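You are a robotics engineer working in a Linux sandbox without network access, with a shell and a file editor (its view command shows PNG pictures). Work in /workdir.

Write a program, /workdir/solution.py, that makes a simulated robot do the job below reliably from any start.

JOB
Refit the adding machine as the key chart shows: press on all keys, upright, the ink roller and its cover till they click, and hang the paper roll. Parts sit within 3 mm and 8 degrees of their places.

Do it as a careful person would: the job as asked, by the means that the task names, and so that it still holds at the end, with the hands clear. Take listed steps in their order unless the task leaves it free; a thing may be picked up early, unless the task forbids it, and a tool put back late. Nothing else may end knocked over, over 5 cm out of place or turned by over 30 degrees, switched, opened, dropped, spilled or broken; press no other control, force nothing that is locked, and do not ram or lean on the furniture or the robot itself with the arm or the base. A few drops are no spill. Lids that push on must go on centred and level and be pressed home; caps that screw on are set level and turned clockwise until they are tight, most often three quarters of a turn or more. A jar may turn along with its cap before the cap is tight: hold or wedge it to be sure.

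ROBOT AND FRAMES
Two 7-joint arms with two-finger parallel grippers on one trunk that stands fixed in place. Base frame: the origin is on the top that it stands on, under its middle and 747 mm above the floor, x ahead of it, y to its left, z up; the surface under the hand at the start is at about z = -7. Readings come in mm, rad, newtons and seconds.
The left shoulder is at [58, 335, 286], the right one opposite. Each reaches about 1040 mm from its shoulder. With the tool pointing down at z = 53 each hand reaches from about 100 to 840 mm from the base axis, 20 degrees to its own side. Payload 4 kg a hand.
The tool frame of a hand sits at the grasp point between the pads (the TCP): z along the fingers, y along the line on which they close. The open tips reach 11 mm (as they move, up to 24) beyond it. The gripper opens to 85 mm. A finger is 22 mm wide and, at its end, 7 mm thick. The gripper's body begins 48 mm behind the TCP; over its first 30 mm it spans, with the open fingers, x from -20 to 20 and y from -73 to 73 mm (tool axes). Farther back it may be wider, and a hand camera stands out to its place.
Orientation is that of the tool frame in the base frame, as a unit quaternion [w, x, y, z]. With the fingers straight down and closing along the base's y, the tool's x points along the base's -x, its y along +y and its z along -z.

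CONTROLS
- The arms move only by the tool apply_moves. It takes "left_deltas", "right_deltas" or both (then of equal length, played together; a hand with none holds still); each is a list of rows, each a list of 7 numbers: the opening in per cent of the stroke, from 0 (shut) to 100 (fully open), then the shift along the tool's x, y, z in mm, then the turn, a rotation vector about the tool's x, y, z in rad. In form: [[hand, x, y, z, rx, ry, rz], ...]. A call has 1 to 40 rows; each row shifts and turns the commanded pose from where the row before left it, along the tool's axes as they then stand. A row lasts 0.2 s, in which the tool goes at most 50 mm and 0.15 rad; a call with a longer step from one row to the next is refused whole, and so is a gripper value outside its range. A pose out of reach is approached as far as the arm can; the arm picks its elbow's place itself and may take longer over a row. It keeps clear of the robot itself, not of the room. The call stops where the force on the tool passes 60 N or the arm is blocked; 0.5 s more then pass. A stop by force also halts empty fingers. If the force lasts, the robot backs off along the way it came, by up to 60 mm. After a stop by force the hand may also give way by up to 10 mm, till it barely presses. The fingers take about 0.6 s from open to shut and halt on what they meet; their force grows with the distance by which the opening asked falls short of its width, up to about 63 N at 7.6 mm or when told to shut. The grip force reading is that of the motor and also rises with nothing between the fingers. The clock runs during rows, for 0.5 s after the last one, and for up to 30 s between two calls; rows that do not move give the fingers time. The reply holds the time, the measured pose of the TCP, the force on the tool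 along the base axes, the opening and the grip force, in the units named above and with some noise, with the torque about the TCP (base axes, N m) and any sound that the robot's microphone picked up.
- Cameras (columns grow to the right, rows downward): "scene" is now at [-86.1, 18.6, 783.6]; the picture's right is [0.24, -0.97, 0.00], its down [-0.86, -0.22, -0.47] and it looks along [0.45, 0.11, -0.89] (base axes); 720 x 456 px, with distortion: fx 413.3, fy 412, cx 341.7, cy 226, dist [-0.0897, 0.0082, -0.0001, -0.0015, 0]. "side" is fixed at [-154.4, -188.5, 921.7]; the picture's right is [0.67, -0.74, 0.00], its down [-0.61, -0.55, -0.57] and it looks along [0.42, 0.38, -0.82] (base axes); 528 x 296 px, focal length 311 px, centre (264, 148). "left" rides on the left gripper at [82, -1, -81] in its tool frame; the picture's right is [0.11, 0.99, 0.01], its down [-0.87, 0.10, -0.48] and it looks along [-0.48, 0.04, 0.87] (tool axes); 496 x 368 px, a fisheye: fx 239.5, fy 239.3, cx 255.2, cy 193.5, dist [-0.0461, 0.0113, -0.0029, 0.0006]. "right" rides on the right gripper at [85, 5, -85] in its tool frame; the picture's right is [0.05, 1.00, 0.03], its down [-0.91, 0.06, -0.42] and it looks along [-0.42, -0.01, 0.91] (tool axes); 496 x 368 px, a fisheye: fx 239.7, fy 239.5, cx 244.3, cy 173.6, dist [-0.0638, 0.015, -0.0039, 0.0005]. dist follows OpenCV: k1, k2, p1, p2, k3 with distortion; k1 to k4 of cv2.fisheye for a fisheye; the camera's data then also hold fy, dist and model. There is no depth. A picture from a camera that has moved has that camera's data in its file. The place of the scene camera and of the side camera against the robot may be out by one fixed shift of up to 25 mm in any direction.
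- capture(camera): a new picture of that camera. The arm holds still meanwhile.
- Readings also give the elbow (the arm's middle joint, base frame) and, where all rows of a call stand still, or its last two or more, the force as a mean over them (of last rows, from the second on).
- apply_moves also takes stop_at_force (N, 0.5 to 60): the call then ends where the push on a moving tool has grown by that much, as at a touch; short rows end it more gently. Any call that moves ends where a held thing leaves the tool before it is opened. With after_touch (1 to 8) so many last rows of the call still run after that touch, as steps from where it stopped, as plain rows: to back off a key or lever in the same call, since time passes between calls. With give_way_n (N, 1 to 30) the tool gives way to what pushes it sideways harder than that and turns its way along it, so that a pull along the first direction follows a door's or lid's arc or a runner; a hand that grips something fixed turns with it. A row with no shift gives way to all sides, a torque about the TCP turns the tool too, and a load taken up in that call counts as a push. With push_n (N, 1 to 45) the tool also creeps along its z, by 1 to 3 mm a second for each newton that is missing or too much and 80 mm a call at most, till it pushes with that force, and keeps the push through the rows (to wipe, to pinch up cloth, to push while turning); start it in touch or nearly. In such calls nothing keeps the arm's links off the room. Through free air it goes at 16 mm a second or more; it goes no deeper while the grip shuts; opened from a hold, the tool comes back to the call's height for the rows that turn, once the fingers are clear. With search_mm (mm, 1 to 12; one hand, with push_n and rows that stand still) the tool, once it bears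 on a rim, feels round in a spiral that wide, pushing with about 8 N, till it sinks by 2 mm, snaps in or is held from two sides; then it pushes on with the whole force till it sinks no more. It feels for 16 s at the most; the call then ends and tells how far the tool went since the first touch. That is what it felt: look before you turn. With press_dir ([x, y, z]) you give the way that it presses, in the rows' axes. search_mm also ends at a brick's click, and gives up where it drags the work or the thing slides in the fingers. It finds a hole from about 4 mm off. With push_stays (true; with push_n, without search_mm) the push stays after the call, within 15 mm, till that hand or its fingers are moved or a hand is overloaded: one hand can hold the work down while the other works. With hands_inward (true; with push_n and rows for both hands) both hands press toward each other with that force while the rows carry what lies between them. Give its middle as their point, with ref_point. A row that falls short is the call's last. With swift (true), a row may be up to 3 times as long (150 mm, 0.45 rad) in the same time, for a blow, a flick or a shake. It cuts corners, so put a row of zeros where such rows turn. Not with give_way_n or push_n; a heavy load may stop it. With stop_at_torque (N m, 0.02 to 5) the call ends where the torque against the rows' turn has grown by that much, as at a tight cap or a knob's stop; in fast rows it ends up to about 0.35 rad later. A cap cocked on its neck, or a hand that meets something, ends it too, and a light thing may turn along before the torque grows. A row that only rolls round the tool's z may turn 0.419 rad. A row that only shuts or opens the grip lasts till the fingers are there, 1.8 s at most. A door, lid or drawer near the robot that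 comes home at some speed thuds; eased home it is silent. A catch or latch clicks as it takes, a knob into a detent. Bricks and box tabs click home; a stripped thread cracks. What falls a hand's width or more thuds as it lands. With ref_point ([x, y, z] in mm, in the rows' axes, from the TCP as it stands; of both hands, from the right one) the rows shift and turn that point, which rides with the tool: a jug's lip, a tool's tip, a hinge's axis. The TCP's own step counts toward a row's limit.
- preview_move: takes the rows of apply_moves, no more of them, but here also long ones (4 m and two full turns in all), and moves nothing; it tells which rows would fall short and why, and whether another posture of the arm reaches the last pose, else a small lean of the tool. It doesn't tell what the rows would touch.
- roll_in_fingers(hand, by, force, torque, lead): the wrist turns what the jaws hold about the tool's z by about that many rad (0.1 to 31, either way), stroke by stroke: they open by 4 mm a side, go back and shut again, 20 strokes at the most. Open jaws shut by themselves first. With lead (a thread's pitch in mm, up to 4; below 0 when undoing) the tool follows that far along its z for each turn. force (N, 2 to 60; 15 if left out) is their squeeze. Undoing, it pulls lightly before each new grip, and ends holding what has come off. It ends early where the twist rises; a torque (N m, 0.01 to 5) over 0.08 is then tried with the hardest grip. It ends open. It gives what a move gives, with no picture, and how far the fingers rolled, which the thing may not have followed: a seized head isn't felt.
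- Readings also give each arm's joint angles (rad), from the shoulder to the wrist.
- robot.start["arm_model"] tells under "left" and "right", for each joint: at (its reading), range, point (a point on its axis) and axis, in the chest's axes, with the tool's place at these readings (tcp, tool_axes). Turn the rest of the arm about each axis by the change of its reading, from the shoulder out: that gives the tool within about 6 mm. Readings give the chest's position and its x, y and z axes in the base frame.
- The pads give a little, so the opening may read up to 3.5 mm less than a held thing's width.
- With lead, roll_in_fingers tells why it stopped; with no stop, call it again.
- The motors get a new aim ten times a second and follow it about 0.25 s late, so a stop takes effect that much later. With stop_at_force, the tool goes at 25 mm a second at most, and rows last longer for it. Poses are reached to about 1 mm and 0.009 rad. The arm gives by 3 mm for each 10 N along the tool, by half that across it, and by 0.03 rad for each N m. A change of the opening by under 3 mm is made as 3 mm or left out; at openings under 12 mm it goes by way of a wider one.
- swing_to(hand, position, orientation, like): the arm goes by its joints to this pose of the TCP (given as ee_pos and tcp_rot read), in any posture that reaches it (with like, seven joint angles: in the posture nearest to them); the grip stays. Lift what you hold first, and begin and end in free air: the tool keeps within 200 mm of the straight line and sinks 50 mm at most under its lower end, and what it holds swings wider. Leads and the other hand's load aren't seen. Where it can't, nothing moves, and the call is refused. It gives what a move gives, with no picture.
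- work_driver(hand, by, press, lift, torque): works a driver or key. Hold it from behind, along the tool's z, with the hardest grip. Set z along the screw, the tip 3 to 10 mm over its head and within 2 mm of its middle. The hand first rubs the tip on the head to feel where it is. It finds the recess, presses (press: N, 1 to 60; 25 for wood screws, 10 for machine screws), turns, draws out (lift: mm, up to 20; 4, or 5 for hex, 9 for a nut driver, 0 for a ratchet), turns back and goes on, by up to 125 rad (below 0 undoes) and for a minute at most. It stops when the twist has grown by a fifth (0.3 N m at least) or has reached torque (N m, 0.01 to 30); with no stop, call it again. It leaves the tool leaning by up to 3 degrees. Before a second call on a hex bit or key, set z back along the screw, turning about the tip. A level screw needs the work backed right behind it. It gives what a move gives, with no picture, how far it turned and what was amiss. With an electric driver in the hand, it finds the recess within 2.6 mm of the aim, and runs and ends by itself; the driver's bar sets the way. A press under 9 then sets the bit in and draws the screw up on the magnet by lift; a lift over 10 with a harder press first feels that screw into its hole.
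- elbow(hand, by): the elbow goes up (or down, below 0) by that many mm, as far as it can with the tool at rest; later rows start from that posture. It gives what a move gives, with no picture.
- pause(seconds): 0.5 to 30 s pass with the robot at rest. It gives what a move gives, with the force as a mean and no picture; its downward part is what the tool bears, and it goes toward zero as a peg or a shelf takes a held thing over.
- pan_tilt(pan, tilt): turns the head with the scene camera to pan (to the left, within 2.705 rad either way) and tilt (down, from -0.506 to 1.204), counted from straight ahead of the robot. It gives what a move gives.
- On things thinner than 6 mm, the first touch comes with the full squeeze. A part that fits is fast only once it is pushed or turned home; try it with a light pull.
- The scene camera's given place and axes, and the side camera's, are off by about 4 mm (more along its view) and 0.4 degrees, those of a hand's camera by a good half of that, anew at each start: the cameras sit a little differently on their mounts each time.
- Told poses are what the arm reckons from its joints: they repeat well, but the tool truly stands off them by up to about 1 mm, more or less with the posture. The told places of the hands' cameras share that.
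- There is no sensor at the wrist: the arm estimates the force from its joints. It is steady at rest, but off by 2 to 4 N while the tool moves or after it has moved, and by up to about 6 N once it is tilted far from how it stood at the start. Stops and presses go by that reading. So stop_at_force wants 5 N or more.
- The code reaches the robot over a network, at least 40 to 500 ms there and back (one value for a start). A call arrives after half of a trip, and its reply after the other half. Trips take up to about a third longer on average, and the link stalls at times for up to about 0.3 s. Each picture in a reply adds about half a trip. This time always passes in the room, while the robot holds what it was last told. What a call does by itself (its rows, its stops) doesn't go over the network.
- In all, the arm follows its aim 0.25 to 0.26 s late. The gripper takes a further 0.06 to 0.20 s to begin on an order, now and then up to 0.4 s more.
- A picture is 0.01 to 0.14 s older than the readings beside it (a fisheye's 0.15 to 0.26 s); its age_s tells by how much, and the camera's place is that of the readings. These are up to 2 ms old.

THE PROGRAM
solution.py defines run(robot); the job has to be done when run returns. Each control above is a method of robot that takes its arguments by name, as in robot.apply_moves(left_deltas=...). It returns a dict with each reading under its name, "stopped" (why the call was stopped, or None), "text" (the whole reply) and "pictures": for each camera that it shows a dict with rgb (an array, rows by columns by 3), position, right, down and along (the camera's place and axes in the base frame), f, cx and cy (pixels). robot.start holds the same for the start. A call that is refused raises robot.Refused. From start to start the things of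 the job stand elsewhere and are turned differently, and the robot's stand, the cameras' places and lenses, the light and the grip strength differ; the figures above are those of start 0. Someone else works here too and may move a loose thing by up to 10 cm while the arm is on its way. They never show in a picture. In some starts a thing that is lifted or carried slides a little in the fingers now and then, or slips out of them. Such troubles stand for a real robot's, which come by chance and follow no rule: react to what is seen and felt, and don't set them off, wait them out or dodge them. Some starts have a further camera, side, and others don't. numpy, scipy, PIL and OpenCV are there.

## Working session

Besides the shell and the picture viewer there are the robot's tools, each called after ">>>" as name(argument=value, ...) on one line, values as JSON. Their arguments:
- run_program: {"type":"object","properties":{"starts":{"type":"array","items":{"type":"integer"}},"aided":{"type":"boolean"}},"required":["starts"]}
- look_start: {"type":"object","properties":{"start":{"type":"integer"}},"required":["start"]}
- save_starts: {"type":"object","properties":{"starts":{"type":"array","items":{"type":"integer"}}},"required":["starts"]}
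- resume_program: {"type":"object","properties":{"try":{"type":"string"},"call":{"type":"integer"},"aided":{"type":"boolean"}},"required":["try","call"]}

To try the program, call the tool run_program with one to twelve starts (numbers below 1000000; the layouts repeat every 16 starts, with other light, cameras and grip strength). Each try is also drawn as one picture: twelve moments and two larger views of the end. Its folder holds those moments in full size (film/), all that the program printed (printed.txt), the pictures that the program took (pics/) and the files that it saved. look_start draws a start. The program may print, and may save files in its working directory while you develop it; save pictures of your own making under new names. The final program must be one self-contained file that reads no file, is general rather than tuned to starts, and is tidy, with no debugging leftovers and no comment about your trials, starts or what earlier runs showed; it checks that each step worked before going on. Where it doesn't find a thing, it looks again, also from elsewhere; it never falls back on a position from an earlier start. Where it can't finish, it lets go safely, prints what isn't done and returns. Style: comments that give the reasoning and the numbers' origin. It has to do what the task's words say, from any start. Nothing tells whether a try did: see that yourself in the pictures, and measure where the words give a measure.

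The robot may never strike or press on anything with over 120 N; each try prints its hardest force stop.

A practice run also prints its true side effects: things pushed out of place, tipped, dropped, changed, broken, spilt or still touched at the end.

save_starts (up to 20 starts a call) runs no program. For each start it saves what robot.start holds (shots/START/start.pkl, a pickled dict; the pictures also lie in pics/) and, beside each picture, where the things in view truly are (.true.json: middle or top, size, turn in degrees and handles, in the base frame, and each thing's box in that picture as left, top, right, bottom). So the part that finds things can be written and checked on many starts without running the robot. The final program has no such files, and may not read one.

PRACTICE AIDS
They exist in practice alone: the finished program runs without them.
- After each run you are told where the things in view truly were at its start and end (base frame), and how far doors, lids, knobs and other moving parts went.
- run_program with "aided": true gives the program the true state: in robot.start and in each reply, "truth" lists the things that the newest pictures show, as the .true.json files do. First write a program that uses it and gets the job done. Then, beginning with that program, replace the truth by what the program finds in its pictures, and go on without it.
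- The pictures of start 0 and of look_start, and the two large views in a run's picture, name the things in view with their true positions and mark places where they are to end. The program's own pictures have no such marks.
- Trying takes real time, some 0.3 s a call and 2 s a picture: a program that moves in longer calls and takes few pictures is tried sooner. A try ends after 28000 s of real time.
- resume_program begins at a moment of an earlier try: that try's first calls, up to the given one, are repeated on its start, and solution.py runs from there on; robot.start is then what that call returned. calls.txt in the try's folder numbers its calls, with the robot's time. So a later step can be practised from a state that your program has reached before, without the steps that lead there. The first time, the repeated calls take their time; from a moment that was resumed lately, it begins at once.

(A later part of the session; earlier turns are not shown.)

```bash
cd /workdir && sed -n 1,270p src/j_job.py
```

```text
# ----------------------------------------------------------------------------
# The job
# ----------------------------------------------------------------------------
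# Where the middles of the seated parts lie in the machine's frame at scale 1; the heights are found by touch.
KEY_HEIGHT = 40.4
SEATS = {"ink roller": (0, 96, 61.4), "cover": (0, 96, 61.5), "paper roll": (0, 160.2, 70.8)}


class Job(Scout):
    """Fetches the parts one by one and fits them."""

    def __init__(self, robot):
        super().__init__(robot)
        self.failures, self.tried_grasps, self.slides = [], [], collections.Counter()
        # A refused call, or a fit that a poor picture leaves without a solution, is a setback like any other.
        self.mishaps = (Setback, robot.Refused, ValueError, cv2.error)

    # --- Planning ---

    def seats(self, part):
        """The poses in the machine's frame at which a part sits right. Some look the same turned round."""
        if part.glyph:
            column, row = self.layout[part.name]
            middle, ways = [(column - 2) * PITCH, -row * PITCH, KEY_HEIGHT], {"0": 2, "point": 4}.get(part.name, 1)
        else:
            middle, ways = SEATS[part.name], 2
        spins = np.arange(-0.6, 0.61, 0.15) if isinstance(part, Roll) else [0]
        return [pose(self.machine.scale * np.array(middle), turn(Z * 2 * math.pi * way / ways) @ turn(X * spin))
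                for way in range(ways) for spin in spins]

    def best_seat(self, arm, hold):
        """The cost and the seat at which an arm best puts a part that it holds in this way, or None."""
        options = []
        for seat in self.seats(hold.part) if is_direct(hold) else []:
            tool = self.machine.frame @ seat @ hold.tool
            # The machine may yet shift a little, so the pose has to be in reach with some to spare.
            outward = 3 * unit((tool[:3, 3] - arm.shoulder) * [1, 1, 0])
            if all(arm.posture(shifted(tool, shift)) is not None for shift in (outward, -outward, 70 * Z)):
                room = self.desk.room(shifted(tool, 2 * Z), hold.width + 5)
                if room > -4:
                    options.append((0.3 * max(0, 4 - room) + norm(tool[:2, 2]), seat))
        return min(options, key=lambda option: option[0], default=None)

    def can_fit(self, arm, part):
        return any(self.best_seat(arm, hold) for hold in holds(part, leans=[0]))

    def advances(self, arm, hold, frame):
        """Whether a hold takes a part from a pose to its seat, or a quarter turn nearer to upright."""
        return bool(self.best_seat(arm, hold)) or turns_left(hold.part, rest_for(hold)) < turns_left(hold.part, frame)

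    def is_beyond(self, arm, spots):
        """Each arm keeps away from the other's foot, where that one is parked."""
        other = self.left if arm is self.right else self.right
        return (norm((spots - arm.shoulder)[..., :2]) > 590) | (norm((spots - other.shoulder)[..., :2]) < 190)

    def arm_for(self, sighting):
        def cost(arm):
            radius = norm((sighting.spot - arm.shoulder)[:2])       # within 250 mm the hand has to lean
            return self.is_beyond(arm, sighting.spot), not self.can_fit(arm, sighting.part), radius < 250, radius
        return min(self.arms, key=cost)

    def plan(self, seen, relief, skews):
        """The ways to pick a part up, the best first. The costs weigh room against lean, detours and turning."""
        arm, part, machine = self.arm, seen.part, self.machine
        boxes = [box for box in (*machine.stems(), *machine.part_boxes()) if box.distance(seen.spot) < 60]
        grasps, upright = [], not turns_left(part, seen.frame)
        for hold in holds(part, seen.frame, skews=skews):
            tool = seen.frame @ hold.tool
            if arm.posture(tool) is None:
                continue
            rooms = {play: self.room(arm, tool, hold.span + play, relief, boxes, APPROACH) for play in (9, 5)}
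            cost, play = min((max(0, 4 - room) ** 2 / 3 + (9 - play) / 4, play) for play, room in rooms.items())
            seat = self.best_seat(arm, hold)
            cost += seat[0] if seat else 5 if upright or self.advances(arm, hold, seen.frame) else 11
            cost += 2 * (abs(rest_for(hold)[2] @ part.size) > 2 * part.size.min())     # stood on end, it could topple
            cost += hold.span / 30 + 4 * min(abs(hold.lean), 0.72) + 2 * abs(tool[2, 1])
            cost += 0.2 * abs(arm.posture(tool)[6] - arm.joints[6])
            cost += 4 * sum(np.all(np.array(gap_between(tool, tried)) < [15, 0.2]) for tried in self.tried_grasps)
            grasps.append(Grasp(cost, hold, tool, hold.span + play))
        return sorted(grasps, key=lambda grasp: grasp.cost)

    def choose(self, seen, relief):
        """A cramped part waits till its neighbours are gone; each failure makes it put up with less room."""
        for skews in ([0], SKEWS):
            for grasp in self.plan(seen, relief, skews)[:15]:
                if (grasp.cost < 12 + 12 * self.failed_at(seen.spot)
                        and self.allowed([grasp.tool @ pose(-50 * Z), grasp.tool])):
                    return grasp
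        raise Cramped(f"there is no room yet to grip the {seen.part.name}")

    def failed_at(self, spot):
        return sum(norm((spot - other)[:2]) < 15 for other in self.failures)

    def is_cornered(self, seen):
        """Whether two more tries have failed on a part that lies on the desk within a finger's width of a fixture."""
        return (self.failed_at(seen.spot) in (2, 4) and not self.is_on_machine(seen)
                and self.desk.clearance(seen.spot[None])[0] < norm(seen.part.size) / 2 + FINGER_WIDTH)

    # --- Picking up ---

    def is_holding(self):
        """The pads give by up to 3.5 mm; empty jaws go on to the opening asked."""
        return self.load is not None and self.arm.gap > max(self.arm.opening + 0.8, self.load.width - 4)

    def pick(self, seen, own_cells):
        arm, part = self.arm, seen.part
        grasp = self.choose(seen, self.desk.relief(own_cells))
        hold = grasp.hold
        log("grasp", grasp.cost, hold.width, grasp.opening, "lean", hold.lean, arm.polar(grasp.tool, arm.posture(grasp.tool)))  #DEV
        self.tried_grasps.append(grasp.tool)
        arm.opening = grasp.opening
        self.travel(grasp.tool @ pose(-(clear_of(hold) + 40) * Z), arm.tool[2, 3] - self.desk.level + 13)
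        arm.approach(grasp.tool @ pose(-clear_of(hold) * Z), 4)
        self.check_place(seen, arm.look())
        if arm.feel(grasp.tool):
            # Just short of its depth, a fingertip has only met the board beside the part.
            arm.rest()
            log("  short", (inverse(grasp.tool) @ arm.tool)[:3, 3])  #DEV
            if gap_between(arm.tool, grasp.tool)[0] > 2.5:
                raise Setback(f"the hand met something beside the {part.name}")
        else:
            arm.rest()
            arm.reach(grasp.tool, 0.5)
        # The pads centre the part between them and square it up; along them it stays where it is.
        error = (inverse(grasp.tool) @ arm.tool)[:3, 3]
        self.load = hold._replace(tool=hold.tool @ pose(error * [1, 0, 1]))
        arm.grip(hold.width - handling(part).squeeze)
        log("  gap", arm.gap, hold.width, arm.reply[arm.side + "_gripper_force"], error)  #DEV
        if not self.is_holding() or arm.gap > hold.span + 2.2:
            self.release()
            raise Missing(f"the fingers did not close on the {part.name}")
        self.lifted.add(part)
        lift = unit(Z + uppermost(seen.frame, part.size)[0][:3, 2])
        if self.is_on_machine(seen) and arm.feel(shifted(arm.tool, 12 * lift), 15):
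            self.release()
            raise Setback(f"the {part.name} is stuck")
        if not arm.move([shifted(arm.tool, 30 * lift)], step=10, still=0):
            raise Setback(arm.reply["stopped"])
        if not self.is_on_machine(seen):
            self.desk.clear(own_cells)

    def drag(self, seen, own_cells):
        """Draws a part 30 mm clear of what it lies against, with the shut fingertips on its top."""
        arm, desk, part = self.arm, self.desk, seen.part
        lying, size = uppermost(seen.frame, part.size)
        relief, options = desk.relief(own_cells), []
        rim = Box(lying, size).rim(seen.spot + 500 * Z, 4)[0] * [1, 1, 0]
        outline = np.vstack([rim + Z * (desk.level + height) for height in (10, 60)])       # the forks overhang
        for bearing, lean, quarter in itertools.product(np.arange(12) * 30 * DEG, (0, 0.35, 0.7), range(4)):
            ahead = turn(Z * bearing)[:, 0]
            axes = turn(Z * bearing) @ turn(Y * lean) @ turn(Z * quarter * math.pi / 2) @ FINGERS_DOWN
            # The roll turns under the fingertips, and they overtake it by half of their way.
            touch = place(lying, Z * size[2] / 2) - 7 * isinstance(part, Roll) * ahead
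            tool = pose(touch + Z * FINGER_WIDTH / 2 * math.sin(lean), axes) @ pose(-Z * tip_reach(0))
            if min(self.room(arm, shifted(tool, way * ahead), 0, approach=APPROACH) for way in (0, 30)) > 3:
                gain = sum(min(desk.clearance(outline + way * ahead, relief).min(), 16) for way in (8, 30))
                options.append((gain - 10 * lean - abs(arm.posture(tool)[6] - arm.joints[6]), tool, ahead))
        for _, tool, ahead in sorted(options, key=lambda option: -option[0])[:6]:
            if self.allowed([tool @ pose(-50 * Z), tool]):
                log("drag", part.name, _, ahead, tool[:3, 2])  #DEV
                arm.opening = 0.0
                self.travel(tool @ pose(-50 * Z))
                arm.approach(tool @ pose(-8 * Z))
                if arm.feel(tool @ pose(10 * Z), step=2):
                    arm.move([shifted(arm.tool, -3 * Z)])       # the arm gives that much at 10 N
                    arm.feel(shifted(arm.tool, 30 * ahead), 15)
                    log("  dragged", arm.tool[:3, 3] - tool[:3, 3], arm.force)  #DEV
                self.rise()
                seen = Sighting(1.1, part, shifted(seen.frame, 20 * ahead))
                break
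        self.sightings.append(seen)

    def check_place(self, seen, view):
        """Checks that a part still lies between the fingers: no place near by may match the picture clearly better."""
        shifts = plane_grid(np.eye(4), 17, 17, 1.0).reshape(-1, 3)
        scores = contour_match(view, seen.part, seen.frame, [shifted(seen.frame, shift) for shift in shifts])
        there = scores[norm(shifts) < 2.3 + 0.5 * self.failed_at(seen.spot)].max()
        log("  there", there, scores.max() - there, shifts[scores.argmax()], bool(mark(view, "pre", seen.part, seen.frame)))  #DEV
        if there < max(0.3, scores.max() - 0.15):
            raise Missing(f"the {seen.part.name} has been moved")

    def check_hold(self, view):
        """Checks that the part has not slid along the pads or swung between them."""
        part, frame = self.load.part, view.tool @ inverse(self.load.tool)
        if not self.is_holding():
            raise Setback(f"the {part.name} slipped out")
        pads = view.tool @ pose(Z * (tip_reach(self.load.width) - 3))
        slides = np.array(list(itertools.product(np.arange(-8, 9) * 0.75, np.arange(-2, 9) * 0.75, np.arange(-3, 4) / 10)))
        frames = [pads @ pose([x, 0, z], turn(Y * swing)) @ inverse(pads) @ frame for x, z, swing in slides]
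        scores = contour_match(view, part, frame, frames)
        gain = scores.max() - scores[np.all(np.abs(slides) < [0.8, 1.6, 0.01], 1)].max()
        log("  hold", gain, slides[scores.argmax()], bool(mark(view, "held", part, frame)))  #DEV
        # If it seems to slide time after time, the picture misleads, and the touch at the seat has to tell.
        if gain > 0.15 and self.slides[part] < 2:
            self.slides[part] += 1
            raise Setback(f"the {part.name} slid in the fingers")

    # --- Putting down ---

    def release(self):
        """Opens the fingers a little and draws them back off the part."""
        hold, self.load = self.load, None
        self.arm.grip(max(hold.width, self.arm.gap) + 5)
        self.arm.move([self.arm.tool @ pose(-(clear_of(hold) + 4) * Z)], step=10)

    def landing(self):
        """A pose for the held part on a clear spot. Once upright, it should lie in reach of an arm that can fit it."""
        part, way = self.load.part, pose(rotation=rest_for(self.load))
        able = [arm for arm in (self.arm, *self.arms) if not turns_left(part, way) and self.can_fit(arm, part)]
        for taker in (*able[:1], self.arm):
            frame = self.landing_for(taker, way)
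            if frame is not None:
                return frame
        raise Setback(f"there is no free spot for the {part.name}")

    def landing_for(self, taker, way):
        """The same for a part turned in a given way, with room for this hand and for the taker's grasp, or None."""
        arm, desk, hold = self.arm, self.desk, self.load
        onward = [other for other in holds(hold.part, way, [0]) if self.advances(taker, other, way)]
        size = np.abs(way[:3, :3] @ hold.part.size)
        spots, clear = desk.clearings()
        for box, margin in zip((self.machine.shape("deck"), *self.machine.forks()), (10, 45, 45)):
            clear = np.minimum(clear, box.distance(spots) - margin)
        usable = clear > size[:2].max() / 2 + 4
        for user in (arm, taker):
            usable &= (norm((spots - user.shoulder)[:, :2]) > 275) & ~self.is_beyond(user, spots)
        for spot in (*self.failures, *(seen.spot for seen in self.sightings)):
            usable &= norm((spots - spot)[:, :2]) > 30
        costs = (norm(spots - arm.tool[:3, 3]) + norm(spots - self.machine.frame[:3, 3])
                 - 25 * np.minimum(clear, size[:2].max() / 2 + 30) - 8 * np.minimum(norm(spots), 220))
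        relief, best = desk.relief(), (-10, None)

        def room(user, tool, width):
            if self.is_cramped(tool) or user.posture(shifted(tool, 60 * Z)) is None:
                return -99
            return self.room(user, tool, width + 7, relief, approach=APPROACH[::2])

        facing = heading(arm.tool[:3, 1]) - heading((way @ hold.tool)[:3, 1])
        ranked = spots[usable][np.argsort(costs[usable])]
        for spot, angle in itertools.product([*ranked[:50], *ranked[50:400:6]], sorted(ROLLS, key=abs)):
            frame = pose(spot + Z * size[2] / 2, turn(Z * (facing + angle))) @ way
            merit = min(room(arm, frame @ hold.tool, hold.span) - 3, 0)
            if merit > best[0]:
                merit -= 3 * all(room(taker, frame @ other.tool, other.width) < 3 for other in onward)
                best = max(best, (merit, frame), key=lambda option: option[0])
            if merit == 0:
                break
        return best[1]

    def set_down(self):
        """Sets the held part flat on the desk, to be gripped anew."""
        arm, desk, hold = self.arm, self.desk, self.load
        radius = hold.part.size.max() / 2
        for attempt in range(1, 5):
            frame = self.landing()
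            tool, spot = frame @ hold.tool, frame[:3, 3]
            self.failures.append(spot)      # till the part is down, so that a spot that fails is not chosen again
            self.travel(shifted(tool, 60 * Z), CRUISE + radius)
            view = arm.look()
            desk.seen_from[desk.around(spot, radius + 20)] = np.inf
            desk.note(view, [box.grown(5) for box in self.carried(view)])
            if np.mean(desk.cells[desk.around(spot, radius + 8)] == desk.TAKEN) > 0.06 * attempt:
                continue
            touched = arm.feel(shifted(tool, -10 * Z), 7)
            arm.rest()
            log("set down", hold.part.name, touched, arm.tool[:3, 3] - tool[:3, 3], spot, turns_left(hold.part, frame))  #DEV
            if not self.is_holding():
                raise Setback(f"the {hold.part.name} slipped out")
```

```bash
cd /workdir && sed -n 271,530p src/j_job.py; cat devtail.py
```

```text
            if touched and arm.tool[2, 3] < tool[2, 3] + BOARD + 6:
                frame = arm.tool @ inverse(hold.tool)
                self.sightings.append(Sighting(1.1, hold.part, frame))
                desk.cells[desk.covered(hold.part.box(frame))] = desk.TAKEN
                self.failures.pop()
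                self.release()
                self.rise()
                return
        raise Setback(f"the {hold.part.name} did not come down on the desk")

    def bring(self):
        """Carries the held part to just above its seat, by sight. Returns the seat."""
        arm, machine, hold = self.arm, self.machine, self.load
        low = min(hold.part.size[2], 28) + 5
        for _ in range(3):
            _, seat = self.best_seat(arm, hold) or (None, None)
            if seat is None:
                raise Setback(f"the seat of the {hold.part.name} is out of the {arm.side} arm's reach")
            for height in (max(low + 30, CRUISE - (seat @ hold.tool)[2, 3]), low):
                (self.travel if height > low else arm.approach)(machine.frame @ shifted(seat, Z * height) @ hold.tool)
                view = arm.look()
                self.check_hold(view)
                if not self.follow_machine(view):
                    break
            else:
                return seat
            self.find_machine()
        raise Setback("the machine does not show clearly past the hand")

    def fit(self):
        """Sets the held part on its seat and presses it home."""
        arm, machine, hold = self.arm, self.machine, self.load
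        part, seat = hold.part, self.bring()
        home, entry, clicks = machine.frame @ seat @ hold.tool, handling(part).entry, arm.clicks
        arm.approach(shifted(home, Z * (entry + 3)), 0.4)
        # A fingertip would wedge in the gap beside a fitted key and lift the machine, so it stops at that key's top.
        hemmed = part.glyph and self.desk.room(home, hold.width + 5, boxes=machine.part_boxes()) < 0.5
        floor = (hold.tool[2, 3] - tip_reach(hold.width) - part.size[2] / 2) + 0.7 if hemmed else 10
        touched = arm.feel(shifted(home, -floor * Z), 6 if isinstance(part, Roll) else 10, step=2)
        arm.rest()
        proud = arm.tool[2, 3] - home[2, 3]
        log("  landed", part.name, touched, arm.tool[:3, 3] - home[:3, 3], arm.force, arm.clicks - clicks, arm.gap)  #DEV
        # A part that stands 6 mm proud rests on top of its stem, peg or plinth, or beside the forks' notches.
        if not (touched or hemmed) or not self.is_holding() or (proud > 6 and arm.clicks == clicks):
            raise Setback(f"the {part.name} did not go onto its seat")
        self.release()
        if not isinstance(part, Roll):
            self.press(part, seat, proud, clicks)
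        machine.fitted[part] = seat

    def press(self, part, seat, proud, clicks):
        """Presses a part with the shut fingertips, harder each time, till it clicks."""
        arm = self.arm
        arm.grip(0)
        axes = turn(swing_between(arm.tool[:3, 2], -Z)) @ arm.tool[:3, :3]
        home = pose((self.machine.frame @ seat @ part.top)[:3, 3] + Z * tip_reach(0), axes)
        arm.reach(shifted(home, Z * (proud + 4)), 1.0)
        for force in (15, 28, 40, 51):      # the fits take up to 42 N, and a stop comes about 7 N late
            goal = shifted(home, -Z * (8 + force / 2.5))        # the arm gives by 3 mm for each 10 N
            stopped = arm.feel(goal, force, step=2)
            height = arm.tool[2, 3] - home[2, 3]
            log("  press", force, stopped, arm.tool[:3, 3] - home[:3, 3], arm.force, arm.clicks - clicks)  #DEV
            if not stopped:     # only after a stop does the arm ease off by itself
                arm.move([shifted(arm.tool, Z * (arm.tool[2, 3] - goal[2, 3]))], step=10)
            if arm.clicks > clicks or not -4 < height < 6:
                break
        arm.move([shifted(home, 25 * Z)], step=15, still=0)
        # Without the sound, a part that lies as low as its seat under the full force is home all the same.
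        if not -4 < height < (3 if arm.clicks > clicks else 0):
            raise Lost(f"the {part.name} did not click home")

    def press_fallen(self, seen):
        """A part that has fallen squarely onto its own seat only needs the press. Tells whether it had."""
        part, machine = seen.part, self.machine
        offsets = [inverse(machine.frame @ seat) @ seen.frame for seat in self.seats(part)]
        if not any(np.all(np.abs(offset[:3, 3]) < [2.5, 2.5, 6]) and norm(turn_of(offset[:3, :3])) < 0.15
                   for offset in offsets):
            return False
        for arm, hold in itertools.product((self.arm, *self.arms), holds(part, leans=[0])):
            _, seat = self.best_seat(arm, hold) or (None, None)
            if seat is not None:
                if not isinstance(part, Roll):
                    self.use(arm)
                    self.travel(shifted(machine.frame @ seat @ hold.tool, 50 * Z))
                    self.press(part, seat, 6, arm.clicks)
                machine.fitted[part] = seat
                return True
        return False

    # --- The whole ---

    def fetch(self, sighting, in_the_way=False):
        """Takes the part at a sighting to its seat or, if it is not due or cannot be held for that, to a better spot."""
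        self.sightings.remove(sighting)
        try:
            self.use(self.arm_for(sighting))
            seen, own_cells = self.inspect(sighting, Sighting.SURE - 0.06 * self.failed_at(sighting.spot))
            sighting, is_due = seen, seen.part in self.due()
            if not (is_due or in_the_way):
                self.sightings.append(seen)
            elif self.is_cornered(seen):
                self.failures.append(seen.spot)
                self.drag(seen, own_cells)
            elif not (is_due and self.press_fallen(seen)):
                self.pick(seen, own_cells)
                (self.fit if is_due and self.best_seat(self.arm, self.load) else self.set_down)()
        except self.mishaps as mishap:
            say(f"Setback: {mishap}.")
            log("SETBACK", mishap, self.arm.tool[:3, 3], self.arm.gap, "" if isinstance(mishap, Setback) else traceback.format_exc())  #DEV
            self.failures.append(sighting.spot)
            if self.load or isinstance(mishap, Lost):
                self.recover(sighting.part)
            elif not isinstance(mishap, Missing):
                self.sightings.append(sighting)
                self.rise()
                if isinstance(mishap, Cramped) and not in_the_way:
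                    self.make_room(sighting)
            elif sighting.score > Sighting.SURE:
                self.recover(sighting.part, sighting.spot)
            elif sighting.urgency:
                self.recover(sighting.part, sighting.spot, sighting.urgency - 1)

    def make_room(self, cramped):
        """Moves the nearest neighbour aside, if it lies within a finger's width and is not to be fitted first."""
        def distance(other):
            return other.part.box(other.frame).distance(cramped.part.corners(cramped.frame)).min()

        others = [seen for seen in self.sightings if seen.part not in self.due() and distance(seen) < FINGER_WIDTH]
        if others:
            self.fetch(min(others, key=distance), in_the_way=True)

    def rise(self):
        arm = self.arm
        if arm.tool[2, 3] < self.desk.level + CRUISE - 10:
            back = shifted(arm.tool, 10 * Z) if self.load else arm.tool @ pose(-25 * Z)
            arm.move([back, shifted(back, Z * max(0, self.desk.level + CRUISE - back[2, 3]))], step=20)

    def recover(self, part, spot=None, urgency=3):
        """Sets a part down if it is still held. Otherwise looks for it round a spot, or under the hand."""
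        for roll in (None, -1.6, 1.6):
            try:
                self.rise()
                if self.is_holding():
                    self.set_down()
                    return
                self.load, spot = None, self.arm.tool[:3, 3] if spot is None else spot
                new = [seen for seen in self.search(spot, roll, 280 if roll else 190)
                       if paint_of(seen.part) == paint_of(part)]
                log("  new", [(s.part.name, round(float(s.score), 2), *s.spot.round().astype(int).tolist()) for s in new])  #DEV
                if new:
                    new[0].urgency = urgency        # it may lie in the other parts' way
                    return
            except self.mishaps as mishap:
                say(f"Setback: {mishap}.")
                log("SETBACK2", mishap, self.arm.gap, "" if isinstance(mishap, Setback) else traceback.format_exc())  #DEV
        if self.is_holding():
            raise Setback(f"the {part.name} could not be set down")
        self.load = None

    def due(self):
        """The parts of the first step that is not done: the keys, then roller, cover and roll."""
        loose = self.loose_parts()
        return [part for part in loose if part.glyph] or loose[:1]

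    def next_sighting(self):
        """Sure sightings come first, then those that failed least, and the hands change over as seldom as may be."""
        options = [seen for seen in self.sightings if paint_of(seen.part) in map(paint_of, self.due())
                   and self.failed_at(seen.spot) < (5 if seen.score > Sighting.SURE or seen.urgency else 2)]
        return min(options, default=None, key=lambda seen: (
            seen.score + seen.urgency < Sighting.SURE, self.failed_at(seen.spot) // 2,
            self.arm_for(seen) is not self.arm, self.failed_at(seen.spot), -seen.score - seen.urgency))

    def review(self):
        """Looks at the fitted parts from above. What does not show on its seat counts as loose again."""
        machine = self.machine
        for part_of, middle in ((True, [0, -37, STEM_TOP]), (False, [0, 125, 70])):
            doubted = [part for part in machine.fitted if bool(part.glyph) == part_of]
            for roll in (None, -1.6, 1.6):
                if doubted:
                    view = self.look_at(place(machine.frame, machine.scale * np.array(middle)), 190, 35, roll)
                    if not self.follow_machine(view):
                        self.find_machine()
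                        continue
                    doubted = [part for part in doubted if not self.shows_seated(part, view)]
            for part in doubted:
                say(f"The {part.name} does not show on its seat.")
                log("SETBACK not seated", part.name)  #DEV
                self.recover(part, (machine.frame @ machine.fitted.pop(part))[:3, 3])

    def shows_seated(self, part, view):
        frame = self.machine.frame @ self.machine.fitted[part]
        log("  review", part.name, likeness(part, frame, view), bool(mark(view, "review")))  #DEV
        if part.name == "ink roller" and self.parts["cover"] in self.machine.fitted:
            return True
        return likeness(part, frame, view) > 0.6

    def prepare(self):
        for arm in self.arms:
            self.park(arm)
        self.overview()
        for arm in (self.right, self.left):
            self.use(arm)
            for tries_left in range(3, -1, -1):
                try:
                    self.calibrate()
                    break
                except self.mishaps as mishap:
                    say(f"Setback: {mishap}.")
                    log("SETBACK", mishap)  #DEV
                    if not tries_left:
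                        raise
            self.survey()

    def work(self):
        surveys = 0
        for _ in range(6 * len(self.parts)):
            if not self.due():
                return
            sighting, keys_due = self.next_sighting(), bool(self.due()[0].glyph)
            if sighting:
                self.fetch(sighting)
                if not self.due() or (keys_due and not self.due()[0].glyph):
                    self.review()
            elif surveys < 3:
                surveys += 1
                self.failures.clear()
                for arm in sorted(self.arms, key=lambda arm: arm is not self.arm):
                    self.use(arm)
                    self.find_machine()
                    self.search(self.machine.frame[:3, 3])
                    self.survey(1.6 * surveys)
            else:
                return

    def leave(self):
        """Lets go of anything still held, low over whatever is under it, and takes the hand away."""
        if self.is_holding():
            self.arm.feel(shifted(self.arm.tool, Z * (self.desk.level - self.arm.tool[2, 3])), step=5)
            self.release()
        if self.arm:
            self.park(self.arm)

    def run(self):
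        for steps in ((self.prepare, self.work), (self.leave,)):
            try:
                for step in steps:
                    step()
            except self.mishaps as mishap:
                print(f"Stopped: {mishap}.")
                log(traceback.format_exc())  #DEV
        left = [part.name for part in self.loose_parts()] if self.parts else ["everything"]
        print(f"Not fitted: {', '.join(left)}." if left else "All parts are fitted.")


def run(robot):
    robot = dev_start(robot)  #DEV
    Job(robot).run()
    dev_end(_S["job"])  #DEV


import pickle, time, traceback
_S = dict(pics=0, calls=0, clock=0, views=[], file=None, t0=0, q3=0, ey=0)
def _f(a):
    if isinstance(a,(float,np.floating)): return '%.2f'%a
    if isinstance(a,np.ndarray): return np.array2string(a,precision=2,suppress_small=True,max_line_width=200)
    return str(a)
def log(*a):
    if _S['file']: print('%d c%d p%d'%(_S['clock'],_S['calls'],_S['pics']),*map(_f,a),file=_S['file'],flush=True)
    else: print(*map(_f,a))
class _R:
    def __init__(s,r): s.r=r; s.start=r.start; s.Refused=r.Refused
    def __getattr__(s,n):
        def call(**k):
            _S['calls']+=1; r=getattr(s.r,n)(**k); _S['clock']=r.get('clock',_S['clock'])
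            if n=='capture': _S['pics']+=1; _S['truth']=r.get('truth')
            if n=='preview_move' and 'every row' not in r['text']: log('   preview',r['text'][:200])
            if n=='swing_to': log('   swing',r['left_joint angles'],r['right_joint angles'],r['stopped'])
            if r.get('heard') and r['heard']!='snap': log('   HEARD',r['heard'])
            if r.get('stopped') and ('stop_at_force' not in k or 'as much as was asked' not in r['stopped']): log('   STOP',r['stopped'])
            for a in('left','right'):
                if a+'_elbow' in r and _S['pics']>2: _S['q3']=max(_S['q3'],abs(r[a+'_joint angles'][2])); _S['ey']=max(_S['ey'],r[a+'_elbow'][1])
            return r
        return call
def dev_start(robot):
    _S['file']=open('log.txt','w'); _S['t0']=time.time(); look=Arm.look; init=Job.__init__
    def jinit(s,r): _S['job']=s; init(s,r)
    def logged(s):
        v=look(s); d=dict(v.__dict__); d['rgb']=v.rgb.astype(np.uint8); m=_S['job'].machine
        d.update(truth={t['name']:t for t in _S['truth'] or []},clock=_S['clock'],n=_S['pics'],side=s.side,mframe=m.frame,mscale=m.scale,fitted={p.name:f for p,f in m.fitted.items()}); _S['views'].append(d); return v
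    Arm.look=logged; Job.__init__=jinit
    return _R(robot)
def dev_end(job):
    log('END real %.0f cpu %.0f'%(time.time()-_S['t0'],time.process_time()),'q3',_S['q3'],'elbow y',_S['ey'],'missing',[n for n,p in job.parts.items() if p not in job.machine.fitted])
    d=job.desk
    pickle.dump(dict(views=_S['views'],chart=d and (d.chart.frame,d.chart.scale),cells=d and d.cells),open('views.pkl','wb'))
def say(t): log('   say',t) if 'Setback' not in t else None
def mark(view,tag,part=None,frame=None,count=1):
    _S['views'][-1].update(tag=tag,pname=part and part.name,pframe=frame,count=count); return view
```

```bash
cd /workdir && sed -n 112,145p src/i_hands.py; cat src/f_parts.py
```

```text
                self.travel(aloft)
            arm.unfold(aloft)

    def park(self, arm):
        side = np.sign(arm.shoulder[1])
        self.unwind(arm)
        arm.follow(arm.route(arm.from_polar([0.5 * side, 270, 330, 0, 0, -0.8 * side]), 330))

    def use(self, arm):
        if self.arm not in (arm, None):
            self.park(self.arm)
        self.arm = arm
        self.unwind(arm)

    def travel(self, goal, height=CRUISE, tolerance=4.0):
        """Takes the hand to a pose by way of a height over the desk, or higher if something is in the way."""
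        arm, desk = self.arm, self.desk
        if arm.posture(goal) is None:
            raise Setback(f"a pose is out of the {arm.side} arm's reach")
        gap = max(arm.gap, arm.opening)
        least = min(6, desk.room(arm.tool, gap) - 1, desk.room(goal, gap) - 1)
        routes = []
        for rise in (0, 60, 140, 220):
            route = arm.route(goal, desk.level + height + rise)
            routes.append((min(desk.room(tool, gap) for tool in route), route))
            if routes[-1][0] >= least:
                break
        arm.follow(max(routes, key=lambda option: option[0])[1])
        arm.reach(goal, tolerance)

    def room(self, arm, tool, gap, relief=(), boxes=(), approach=(0,)):
        """How far an arm stays from everything at a pose and on the way in; -99 if that is out of reach."""
        postures = [arm.posture(tool @ pose(-back * Z)) for back in approach]
        if any(angles is None for angles in postures):


# ----------------------------------------------------------------------------
# The parts and their legends
# ----------------------------------------------------------------------------
# Pen strokes traced from close pictures of the caps, in mm from a cap's middle: lines (x, y, x, y) and
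# arcs (x, y, radius x, radius y, from, to in degrees). The signs stand above the middle, and the
# 8 has the smaller loop on top, which tells which way up those keys go.
STROKES = {
    "0": [(0, 0, 2.9, 5.1, 0, 360)],
    "1": [(-2.6, 3.8, 0.1, 5.1), (0.4, 5.1, 0.4, -4.6), (-2.7, -4.9, 3.2, -4.9)],
    "2": [(-0.1, 2.9, 2.8, 2.3, -20, 165), (2.2, 1.1, -2.7, -3.4), (-3.3, -4.9, 3, -4.9)],
    "3": [(-0.2, 2.9, 2.8, 2.2, -55, 165), (-0.2, -2.4, 3, 2.5, -165, 95)],
    "4": [(1.9, 5.1, 1.9, -5.2), (0.9, 5, -3.3, -0.9), (-3.8, -2.6, 3.6, -2.6)],
    "5": [(2.3, 5.1, -2.2, 5.1), (-2.6, 5, -2.9, 0.3), (-0.3, -2, 3.2, 3, -150, 135)],
    "6": [(0, -0.7, 2.4, 2.4, 0, 360), (0.1, 2, 2.6, 3.3, 50, 210), (-3.3, -6, 3.3, -6)],
    "7": [(-3.1, 5, 3, 5), (2.5, 3.5, 0.2, -0.4), (-0.3, -1.5, -1.2, -5.2)],
    "8": [(0, 2.8, 2.7, 2.5, 0, 360), (0, -2.4, 3, 2.7, 0, 360)],
    "9": [(-0.2, 2.7, 2.4, 2.4, 0, 360), (-0.3, -0.1, 2.7, 3.2, -130, 30), (-3.3, -6, 3.3, -6)],
    "point": [(0, 0, 0.6, 0.8, 0, 360)],
    "plus": [(-3.3, 0.7, 3.3, 0.7), (0, 4.1, 0, -2.7)],
    "minus": [(-3.3, 2.3, 3.3, 2.3)],
    "times": [(-2.9, 3.6, 2.9, -2.2), (2.9, 3.6, -2.9, -2.2)],
    "divide": [(-3.3, 0.7, 3.3, 0.7), (0, 3.6, 0, 4.1), (0, -2.2, 0, -2.7)],
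    "equals": [(-3.3, 3.3, 3.3, 3.3), (-3.3, -1.1, 3.3, -1.1)],
    "clear": [(0.2, 0.2, 4.6, 5.1, 35, 325)],
}
CELLS_SPANNED = {"0": (2, 1), "plus": (1, 2), "equals": (1, 2)}
# Where each paint lies from white among the hues (see hues): direction and its play in degrees, and the
# least and most distance. The boards have orange's direction, but stay within 0.8 of white.
PAINTS = {"white": (0, 180, 0, 0.1), "grey": (198, 50, 0.06, 0.32), "blue": (203, 22, 0.33, 3),
          "red": (47, 13, 0.4, 3), "orange": (24, 9, 0.88, 3), "purple": (138, 25, 0.2, 3)}
PAINT_OF = {"plus": "blue", "minus": "blue", "times": "blue", "divide": "blue", "clear": "red",
            "equals": "orange", "ink roller": "purple", "cover": "grey", "paper roll": "paper"}


class Mark:
    """A legend or the dark mouth of a socket, drawn at ten pixels a mm. The sign is 1 for pale ink.

    It is matched within an ellipse that stays on its face, and counts in full from some contrast on.
    """

    def __init__(self, scale, sign, window, contrast):
        self.scale, self.sign, self.window, self.contrast = scale, sign, np.array(window), contrast
        self.drawing, self.blurred = np.zeros((241, 241), np.float32), {}

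    @classmethod
    def legend(cls, name, scale):
        mark = cls(scale, 1 if PAINT_OF.get(name) in ("blue", "red") else -1, (8.3, 8.3), 0.05)
        pen = (152, 122) if name in "689" else (166, 134)       # its half axes, in sixteenths of a pixel
        for x, y, a, b, *span in STROKES[name]:
            if span:
                angles = np.linspace(*span, 90) * DEG
                path = np.column_stack([x + a * np.cos(angles), y + b * np.sin(angles)])
            else:
                path = np.linspace((x, y), (a, b), 40)
            for spot in np.round(path * [160, -160] + 16 * 120).astype(int).tolist():
                cv2.ellipse(mark.drawing, spot, pen, 0, 0, 360, 1.0, -1, shift=4)
        return mark

    @classmethod
    def mouth(cls, width, height, window, scale):
        mark = cls(scale, -1, window, 0.13)
        mark.drawing[np.all(np.abs(plane_grid(np.eye(4), 241, 241, 0.2)) < [width, height, 1], -1)] = 1
        return mark

    def ink(self, spots, blur):
        """How much of the mark lies at some spots of its face, seen with a blur."""
        blur = max(0.1, round(blur / self.scale, 1))
        if blur not in self.blurred:
            self.blurred[blur] = cv2.GaussianBlur(self.drawing, (0, 0), 10 * blur)
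        x, y = np.moveaxis(10 * spots / self.scale, -1, 0)
        return map_coordinates(self.blurred[blur], [120 - y, 120 + x], order=1)


def catalogue(scale):
    """All parts by name. Their sizes at scale 1 are triangulated, and gauged between the jaws."""
    parts, socket = [], Mark.mouth(7.5, 7.5, (7.5, 7.5), scale)
    for name in STROKES:
        size = 19.0 + PITCH * (np.array(CELLS_SPANNED.get(name, (1, 1))) - 1)
        parts.append(Block(name, scale * np.array([*size, 15.0]), 1.5, socket, Mark.legend(name, scale)))
    parts += [Block("ink roller", scale * np.array([29.8, 17.8, 16.2]), 3.0, Mark.mouth(14, 8, (11.5, 4), scale)),
              Block("cover", scale * np.array([84.3, 48.4, 28.7]), 1.2), Roll(scale)]
    return {part.name: part for part in parts}


def paint_of(part):
    return PAINT_OF.get(part.name, "white")


def kind(part):
    """Parts of one kind differ in nothing but their legends."""
    return paint_of(part), *part.size


def hues(rgb):
    """Warmth (red over blue) and redness (red over green) as logs. Shade leaves both unchanged."""
    logs = np.log(np.maximum(rgb, 0) + 4)
    return logs[..., :1] - logs[..., :0:-1]


def paints(view, picture):
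    """For each paint, and for bare wood, where a picture taken from a view shows it."""
    white, wood = view.tints
    tones = hues(cv2.GaussianBlur(picture, (0, 0), 0.8)) - white
    bearing, distance = np.arctan2(tones[..., 1], tones[..., 0]), norm(tones)
    shown = {paint: (np.abs(wrap(bearing - direction * DEG)) <= play * DEG) & (least <= distance) & (distance < most)
             for paint, (direction, play, least, most) in PAINTS.items()}
    shown["wood"] = (tones[..., 0] > wood) & (tones[..., 1] < 0.6 * tones[..., 0] + 0.07) & ~shown["orange"]
    shown["white"] &= ~shown["wood"]
    shown["grey"] |= shown["white"]
    shown["paper"], shown["greenish"] = shown["white"], tones[..., 1] < 0.35 * np.minimum(tones[..., 0], 0) - 0.035
    return shown


def lit_paints(view, picture):
    """The same for top faces alone. That sets white and grey parts off from the darker machine and robot."""
    shown = paints(view, picture)
    light = picture.mean(-1) / np.median([*view.rgb[paints(view, view.rgb)["wood"]][::50].mean(-1), view.rgb.mean()])
    shown["paper"] &= light > 0.98      # against the wood, the machine shows at most 0.9 and white parts over 1.1
    shown["white"] = shown["paper"] & ~shown["greenish"]        # the display can be as bright as a key
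    shown["grey"] &= (light > 0.72) & ~shown["greenish"]
    return shown


def read_marks(view, face, marks, reach, angles, shading=0):
    """Matches marks of one scale within a reach of a frame's origin, in its x-y plane.

    Light that changes with height as a polynomial of the degree given by shading is ignored.
    Returns (correlation, index of the mark, pose) for each mark and angle, the best first.
    """
    eye = np.linalg.solve(face, [*view.eye, 1])[:3]
    pixel = norm(eye) / view.focal[0]
    smear = np.array([-1.2, 0, 1.2])[:, None, None] * pixel * eye[:2] / eye[2]     # of a pixel on a slanting face
    step = 0.6 * marks[0].scale
    slack = round(reach / step)
    side = 2 * int(marks[0].window.max() / 0.6) + 1
    spots = plane_grid(np.eye(4), side, side, step)[..., :2]
    inside = norm(spots / marks[0].window) < marks[0].scale
    picture = view.sample(plane_grid(face, side + 2 * slack, side + 2 * slack, step)).mean(-1)
    windows = sliding_window_view(picture, inside.shape)[..., inside].reshape(-1, inside.sum())
    trends = np.linalg.qr((spots[inside] @ face[2, :2])[:, None] ** np.arange(shading + 1))[0]

    def evened(rows):
        return rows - rows @ trends @ trends.T

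    # Wood grain can look like a mark too, but only faintly so.
    contrast = evened(windows).std(1) / (windows.mean(1) + 1)
    windows = unit(evened(windows)) * np.minimum(1, contrast / marks[0].contrast)[:, None]
    shifts = plane_grid(np.eye(4), 2 * slack + 1, 2 * slack + 1, step).reshape(-1, 3)
    turned = np.array([(spots[inside] + smear) @ turn(Z * angle)[:2, :2] for angle in angles])
    matches = []
    for index, mark in enumerate(marks):
        scores = mark.sign * unit(evened(mark.ink(turned, pixel).sum(1))) @ windows.T
        matches += [(row.max(), index, face @ pose(shifts[row.argmax()], turn(Z * angle)))
                    for row, angle in zip(scores, angles)]
    return sorted(matches, key=lambda match: -match[0])


def read_legend(view, frame, keys, reach, angles=np.arange(36) * 10 * DEG):
    """Sightings of some keys of one kind near a pose, by their legends, the best first."""
    top = keys[0].top
    return [Sighting(score, keys[index], face @ inverse(top))
            for score, index, face in read_marks(view, frame @ top, [key.glyph for key in keys], reach, angles)]


class Sighting:
    """A place where a part seems to lie. From a score of SURE on, it is no mere patch of the part's paint."""
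    SURE = 0.8

    def __init__(self, score, part, frame):
        self.score, self.part, self.frame = score, part, frame
        self.urgency = 0        # for how many tries it goes before all others

    @property
    def spot(self):
        return self.frame[:3, 3]


def footprints(mask, known, size, step):
    """Finds rectangles of a size in a mask. Returns (fit from 0 to 1, row, column, angle) for each."""
    side = 2 * int((norm(size) / 2 + 12) / step) + 1
    spots = plane_grid(np.eye(4), side, side, step)[..., :2]
    angles = np.arange(0, 180 if size[0] != size[1] else 90, 15) * DEG
    scores = []
    for angle in angles:
        outside = (np.abs(spots @ turn(Z * angle)[:2, :2]) - size / 2).max(-1)
        # The ring keeps 5 mm off, as a part's flanks show too.
        inner, ring = (np.float32(zone / zone.sum()) for zone in (outside < -1, (outside > 5) & (outside < 11)))
        scores.append(cv2.filter2D(np.float32(mask), -1, inner) ** 2
                      - cv2.filter2D(np.float32(mask + 0.5 * ~known), -1, ring))
    best = cv2.GaussianBlur(np.max(scores, 0), (0, 0), 0.7)
    peaks = np.argwhere((best == cv2.dilate(best, np.ones((13, 13), np.uint8))) & (best > 0.45))
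    return [(best[r, c], r, c, angles[np.argmax([score[r, c] for score in scores])]) for r, c in peaks]


def spot_parts(view, parts, middle, radius, blockers=()):
    """Looks for upright parts by their paint, size and legend round a point of the surface that they lie on."""
    found = []
    for (paint, *size), group in itertools.groupby(sorted(parts, key=kind), kind):
        group, step = list(group), min(size[:2]) / 12
        side = 2 * int((radius + max(size)) / step)
        grid = plane_grid(pose(middle + Z * 0.7 * size[2]), side, side, step)
        known = visible(view, grid, blockers)
        mask = np.uint8(known & paints(view, view.sample(grid))[paint])
        if group[0].glyph:
            mask = cv2.morphologyEx(mask, cv2.MORPH_CLOSE, np.ones((5, 5), np.uint8))     # fills the legend
        for fit, row, column, angle in footprints(mask, known, np.array(size[:2]), step):
            spot = grid[row, column] - Z * 0.2 * size[2]
            if norm((spot - middle)[:2]) > radius:
                continue
            if group[0].glyph is None:
                found.append(Sighting(fit, group[0], pose(spot, turn(Z * angle))))
                continue
            angles = np.arange(36) * 10 * DEG
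            if size[0] != size[1]:
                angles = angles[np.abs(np.sin(angles - angle)) < 0.5]
            read = read_legend(view, pose(spot), group, 7, angles)[0]
            if read.score > 0.62:
                found.append(Sighting(0.7 * read.score + 0.3 * fit, read.part, read.frame))
    return distinct(found)


def spot_strays(view, parts, middle, radius, blockers=(), darkest=0.0):
    """Looks for patches of the parts' paints, of a size that they could show however they lie, in a level plane."""
    step, found = 1.5, []
    side = 2 * int((radius + 60) / step)
    grid = plane_grid(pose(middle), side, side, step)
    picture = view.sample(grid)
    known, shown = visible(view, grid, blockers), lit_paints(view, picture)
    shown["grey"] &= picture.mean(-1) > darkest
    for part in {kind(part): part for part in parts}.values():
        short, medium, long = np.sort(part.size) / step
        mask = cv2.morphologyEx(np.uint8(known & shown[paint_of(part)]), cv2.MORPH_CLOSE, disc(7))
        _, _, stats, centres = cv2.connectedComponentsWithStats(cv2.morphologyEx(mask, cv2.MORPH_OPEN, disc(7)))
        for area, (column, row) in zip(stats[1:, cv2.CC_STAT_AREA], centres[1:].round().astype(int)):
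            if 0.4 * short * medium < area < 3.5 * medium * long and norm(grid[row, column] - middle) < radius:
                found.append(Sighting(0.5 - 0.1 * abs(math.log(area / medium / long)), part, pose(grid[row, column])))
    return found


def disc(cells):
    return cv2.getStructuringElement(cv2.MORPH_ELLIPSE, (cells, cells))


def distinct(sightings):
    """The best sighting of each place, the best of all first."""
    kept = []
    for sighting in sorted(sightings, key=lambda s: -s.score):
        if all(np.any(np.abs(place(inverse(other.frame), sighting.spot))[:2] > other.part.size[:2] / 2 + 4)
               for other in kept):
            kept.append(sighting)
    return kept


def paint_share(view, part, spot):
    """How much of a small disc round a point shows a part's paint. The socket's mouth is left out."""
    facing = pose(spot, turn(swing_between(Z, unit(view.eye - spot))))
    grid = plane_grid(facing, 12, 12, part.size.min() / 12)
    ring = np.abs(norm(grid - spot) / part.size.min() - 0.4) < 0.12
    seen = ring & visible(view, grid)
    return np.sum(paints(view, view.sample(grid))[paint_of(part)] & seen) / max(seen.sum(), 20)


def likeness(part, frame, view):
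    """How well a view bears out that a part lies upright at a pose, from 0 to 1."""
    share = paint_share(view, part, frame[:3, 3])
    return min(read_legend(view, frame, [part], 1.2, [0])[0].score, 5 * share) if part.glyph else share


class Gauge:
    """Close views of one part, from which it is measured. The first looks straight down on it."""

    def __init__(self, views, blockers=(), backdrop=()):
        self.views, self.blockers, self.backdrop = views, blockers, backdrop

    def fits(self, guesses, margin, blurs, spreads=(5, 5, 8, 0.3, 0.3, 0.2), rounds=6, fineness=50):
        """Fits some guesses to the same pixels. Returns them with the best first."""
        corners = np.vstack([guess.part.corners(guess.frame) for guess in guesses])
        patches = [Patch(view, corners, margin, self.blockers, self.backdrop, fineness) for view in self.views]
        patches = [patch for patch in patches if patch.share > 0.5]
        if len(patches) < 2:
            raise Setback(f"the {guesses[0].part.name} was not seen from two sides")
        fits = [(guess.part, *fit_part(guess.part, patches, guess.frame, spreads, blurs, rounds)) for guess in guesses]
        return sorted((Sighting(-rest, part, frame) for part, frame, rest in fits), key=lambda fit: -fit.score)

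    def polished(self, guess):
        """The last, sharp fit. A part either lies flat or leans on something, at the least a board's 8 mm."""
        part, frame = guess.part, guess.frame
        lying, size = uppermost(frame, part.size)
        tilt = swing_between(lying[:3, 2], Z)
        turns = np.full(3, 0.2)
        if isinstance(part, Roll):
            frame = pose(frame[:3, 3], turn(Z * heading(frame[:3, 0])) @ turn(-Y * math.asin(frame[2, 0])))
            turns[0] = 0
        elif norm(tilt) < 0.7 * 8 / norm(size[:2]) and not self.backdrop:
            frame = nudged(frame, [0, 0, 0, *tilt])
            turns *= np.abs(frame[2, :3]).round()
        return self.fits([Sighting(0, part, frame)], 3.5, (0.5, 0), [5, 5, 8, *turns])[0]

    def readings(self, *where):
        """The distinct keys and turns that a legend could be, as the first view shows it."""
        matches, taken = read_legend(self.views[0], *where), []
        for match in matches:
            if match.score > matches[0].score - 0.12 and all(
                    match.part is not other.part or gap_between(match.frame, other.frame)[1] > 25 * DEG
                    for other in taken):
                taken.append(match)
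        return taken[:6]

    def upright_key(self, sighting, keys):
        """Which of some keys of one kind lies legend up at a sighting, and how."""
        key = self.polished(self.fits(self.readings(sighting.frame, keys, 5), 6, (2.2, 1, 0))[0])
        key = self.polished(self.likeliest(key, keys)[0])
        key.score = min(likeness(key.part, key.frame, view) for view in self.views)
        if read_marks(self.views[0], key.frame @ key.part.top, [key.part.socket], 0.6, [0])[0][0] > key.score:
            key.score = 0.0
        return key

    def likeliest(self, key, keys):
        """Which key fills a measured outline, and which way round. Returns it with its lead over the next best.

        The cross on the times key is only 0.7 mm off centre. So each view is fitted alone: then no error in
        a camera's place can shift the legend against the outline. Steep views count most.
        """
        guesses = self.readings(key.frame, keys, 1.2, np.arange(4) * 90 * DEG)
        rests = np.zeros(len(guesses))
        for view in self.views:
            patch = Patch(view, key.part.corners(key.frame), 3, self.blockers, self.backdrop)
            weight = max(0, unit(view.eye - key.spot) @ key.frame[:3, 2]) ** 4
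            for index, guess in enumerate(guesses if patch.share > 0.5 else ()):
                guess.frame = pose(key.spot, guess.frame[:3, :3])
                rests[index] += weight * fit_part(guess.part, [patch], guess.frame, (5, 5, 0, 0, 0, 0.2), (0,), 5)[1]
        best = guesses[rests.argmin()]
        return Sighting(key.score, best.part, best.frame), np.sort([*rests, np.inf])[1] - rests.min()

    def locate(self, sighting):
        """The middle of the lump of space near a sighting that shows the part's paint in all views."""
        part, step = sighting.part, sighting.part.size.min() / 7
        reach = np.arange(-30, 31) * step
        space = sighting.spot + np.stack(np.meshgrid(reach, reach, reach), -1)
        points, misses = space.reshape(len(reach), -1, 3), 0
        for view in self.views:
            pixels = view.project(points).astype(np.float32)
            shown = cv2.morphologyEx(np.uint8(paints(view, view.rgb)[paint_of(part)]), cv2.MORPH_CLOSE, disc(5))
            shown = cv2.remap(shown, pixels[..., 0], pixels[..., 1], cv2.INTER_NEAREST)
            misses = misses + np.where(visible(view, points, self.blockers), 1 - shown, 0.6)
        solid = 0.3 ** misses * lit_paints(self.views[0], self.views[0].sample(points))[paint_of(part)]
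        for box in itertools.chain(*self.backdrop):
            solid *= box.distance(points) > 2
        solid = gaussian_filter(solid.reshape(space.shape[:3]), 2)
        peak = np.argmax(solid / (1 + (norm((space - sighting.spot)[..., :2]) / part.size.max()) ** 2))
        lumps, _ = label(solid >= 0.5 * solid.flat[peak])
        return space[(lumps == lumps.flat[peak]) & (norm(space - space.reshape(-1, 3)[peak]) < part.size.max())].mean(0)

    def outline(self, sighting, parts):
        """Which kind of some parts of one paint lies at a sighting, and how. The views go all round it."""
        size, finalists = sighting.part.size.min(), []
        spreads, tilts = [size / 2] * 3 + [0.3] * 3, np.array([0 * X, X, -X, Y, -Y]) * 9 / size
        for part in {kind(part): part for part in parts}.values():
            middles = self.locate(Sighting(0, part, sighting.frame)), sighting.spot
            sides = [np.eye(4)]
            if not isinstance(part, Roll):
                sides += [pose(rotation=turn(side * math.pi)) for side in (X, X / 2, Y / 2)]
                sides.append(shifted(sides[-1], -Z * np.ptp(part.size) / 2))    # of a tall part, only the top may show
            guesses = [Sighting(0, part, pose(middle, turn(Z * eighth * math.pi / 8) @ turn(tilt)) @ side)
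                       for middle, eighth, tilt, side in itertools.product(middles, range(8), tilts, sides)]
            guesses = self.fits(guesses, 0.2 * size, (0.15 * size,), [0] * 6, rounds=1, fineness=14)[:12]
            finalists += self.fits(guesses, 0.4 * size, (0.15 * size, 0.07 * size), spreads, 4, fineness=22)[:4]
        return self.fits(finalists, 0.25 * size, (0.06 * size, 0), spreads, 4)[0]

    def ways(self, outline, parts, expected):
        """The ways that some parts could fill an outline, scored by the marks on their faces, the best first.

        Where no mark shows, the part lies as expected. That counts for more if it was set on its side.
        """
        size, trust = outline.part.size, 0.4 if abs(expected[2, 2]) < 0.5 else 0.02
        alike = [part for part in parts if kind(part) == kind(outline.part)]
        ways = [self.marked(alike, outline.frame @ pose(rotation=way)) for way in CUBE_TURNS
                if np.abs(np.abs(size @ way) - size).max() < 4.5]
        for way in ways:
            way.score += trust * way.frame[:3, 2] @ expected[:3, 2]
        return sorted(ways, key=lambda way: -way.score)

    def confirmed(self, guess):
        """The last fit, scored by how well its paint and its edges show. A neighbour may hide it in some views."""
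        found = self.polished(self.fits([guess], 6, (2.2, 1, 0))[0] if guess.part.glyph else guess)
        views = [view for view in self.views if visible(view, found.spot[None], self.blockers)[0]] or self.views
        edges = np.median([contour_match(view, found.part, found.frame, [found.frame]) for view in views])
        lying, size = uppermost(found.frame, found.part.size)
        lit = place(lying, Z * (size[2] - 0.7 * size.min()) / 2)        # shaded flanks take on the desk's hue
        paint = np.median([paint_share(view, found.part, lit) for view in views])
        found.score = min(1.0, 2 * edges, 1.6 * paint)
        log("  confirmed", edges, paint)  #DEV
        return found

    def marked(self, alike, frame):
        """Scores a pose by how well legend and socket show on the faces where it puts them."""
        part, score = alike[0], 0.0
        for plane, marks in ((part.underside, [part.socket]), (part.top, [key.glyph for key in alike if key.glyph])):
            face = frame @ plane
            steepness = {view: unit(view.eye - face[:3, 3]) @ face[:3, 2] for view in self.views}
            views = [view for view in self.views
                     if steepness[view] > 0.25 and visible(view, face[None, :3, 3], self.blockers)[0]]
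            if views and not part.socket:
                # The cover is a shell. Its top is even to within 5 % in some view; its inside is not in any.
                greys = [view.sample(plane_grid(face, 18, 10, part.size[0] / 19)).mean(-1) for view in views]
                score += plane[2, 2] * (1 - 10 * min(grey.std() / grey.mean() for grey in greys))
            elif views and marks:
                shading = 2 if face[2, 2] < 0.7 else 0
                match, index, _ = read_marks(max(views, key=steepness.get), face, marks, 1.2, [0], shading)[0]
                # Mere shading on a blank face correlates by up to 0.6, which is where this turns negative.
                part, score = alike[index], score - math.log(1 - max(match, 0) ** 2) - 0.5
        return Sighting(score, part, frame)
```

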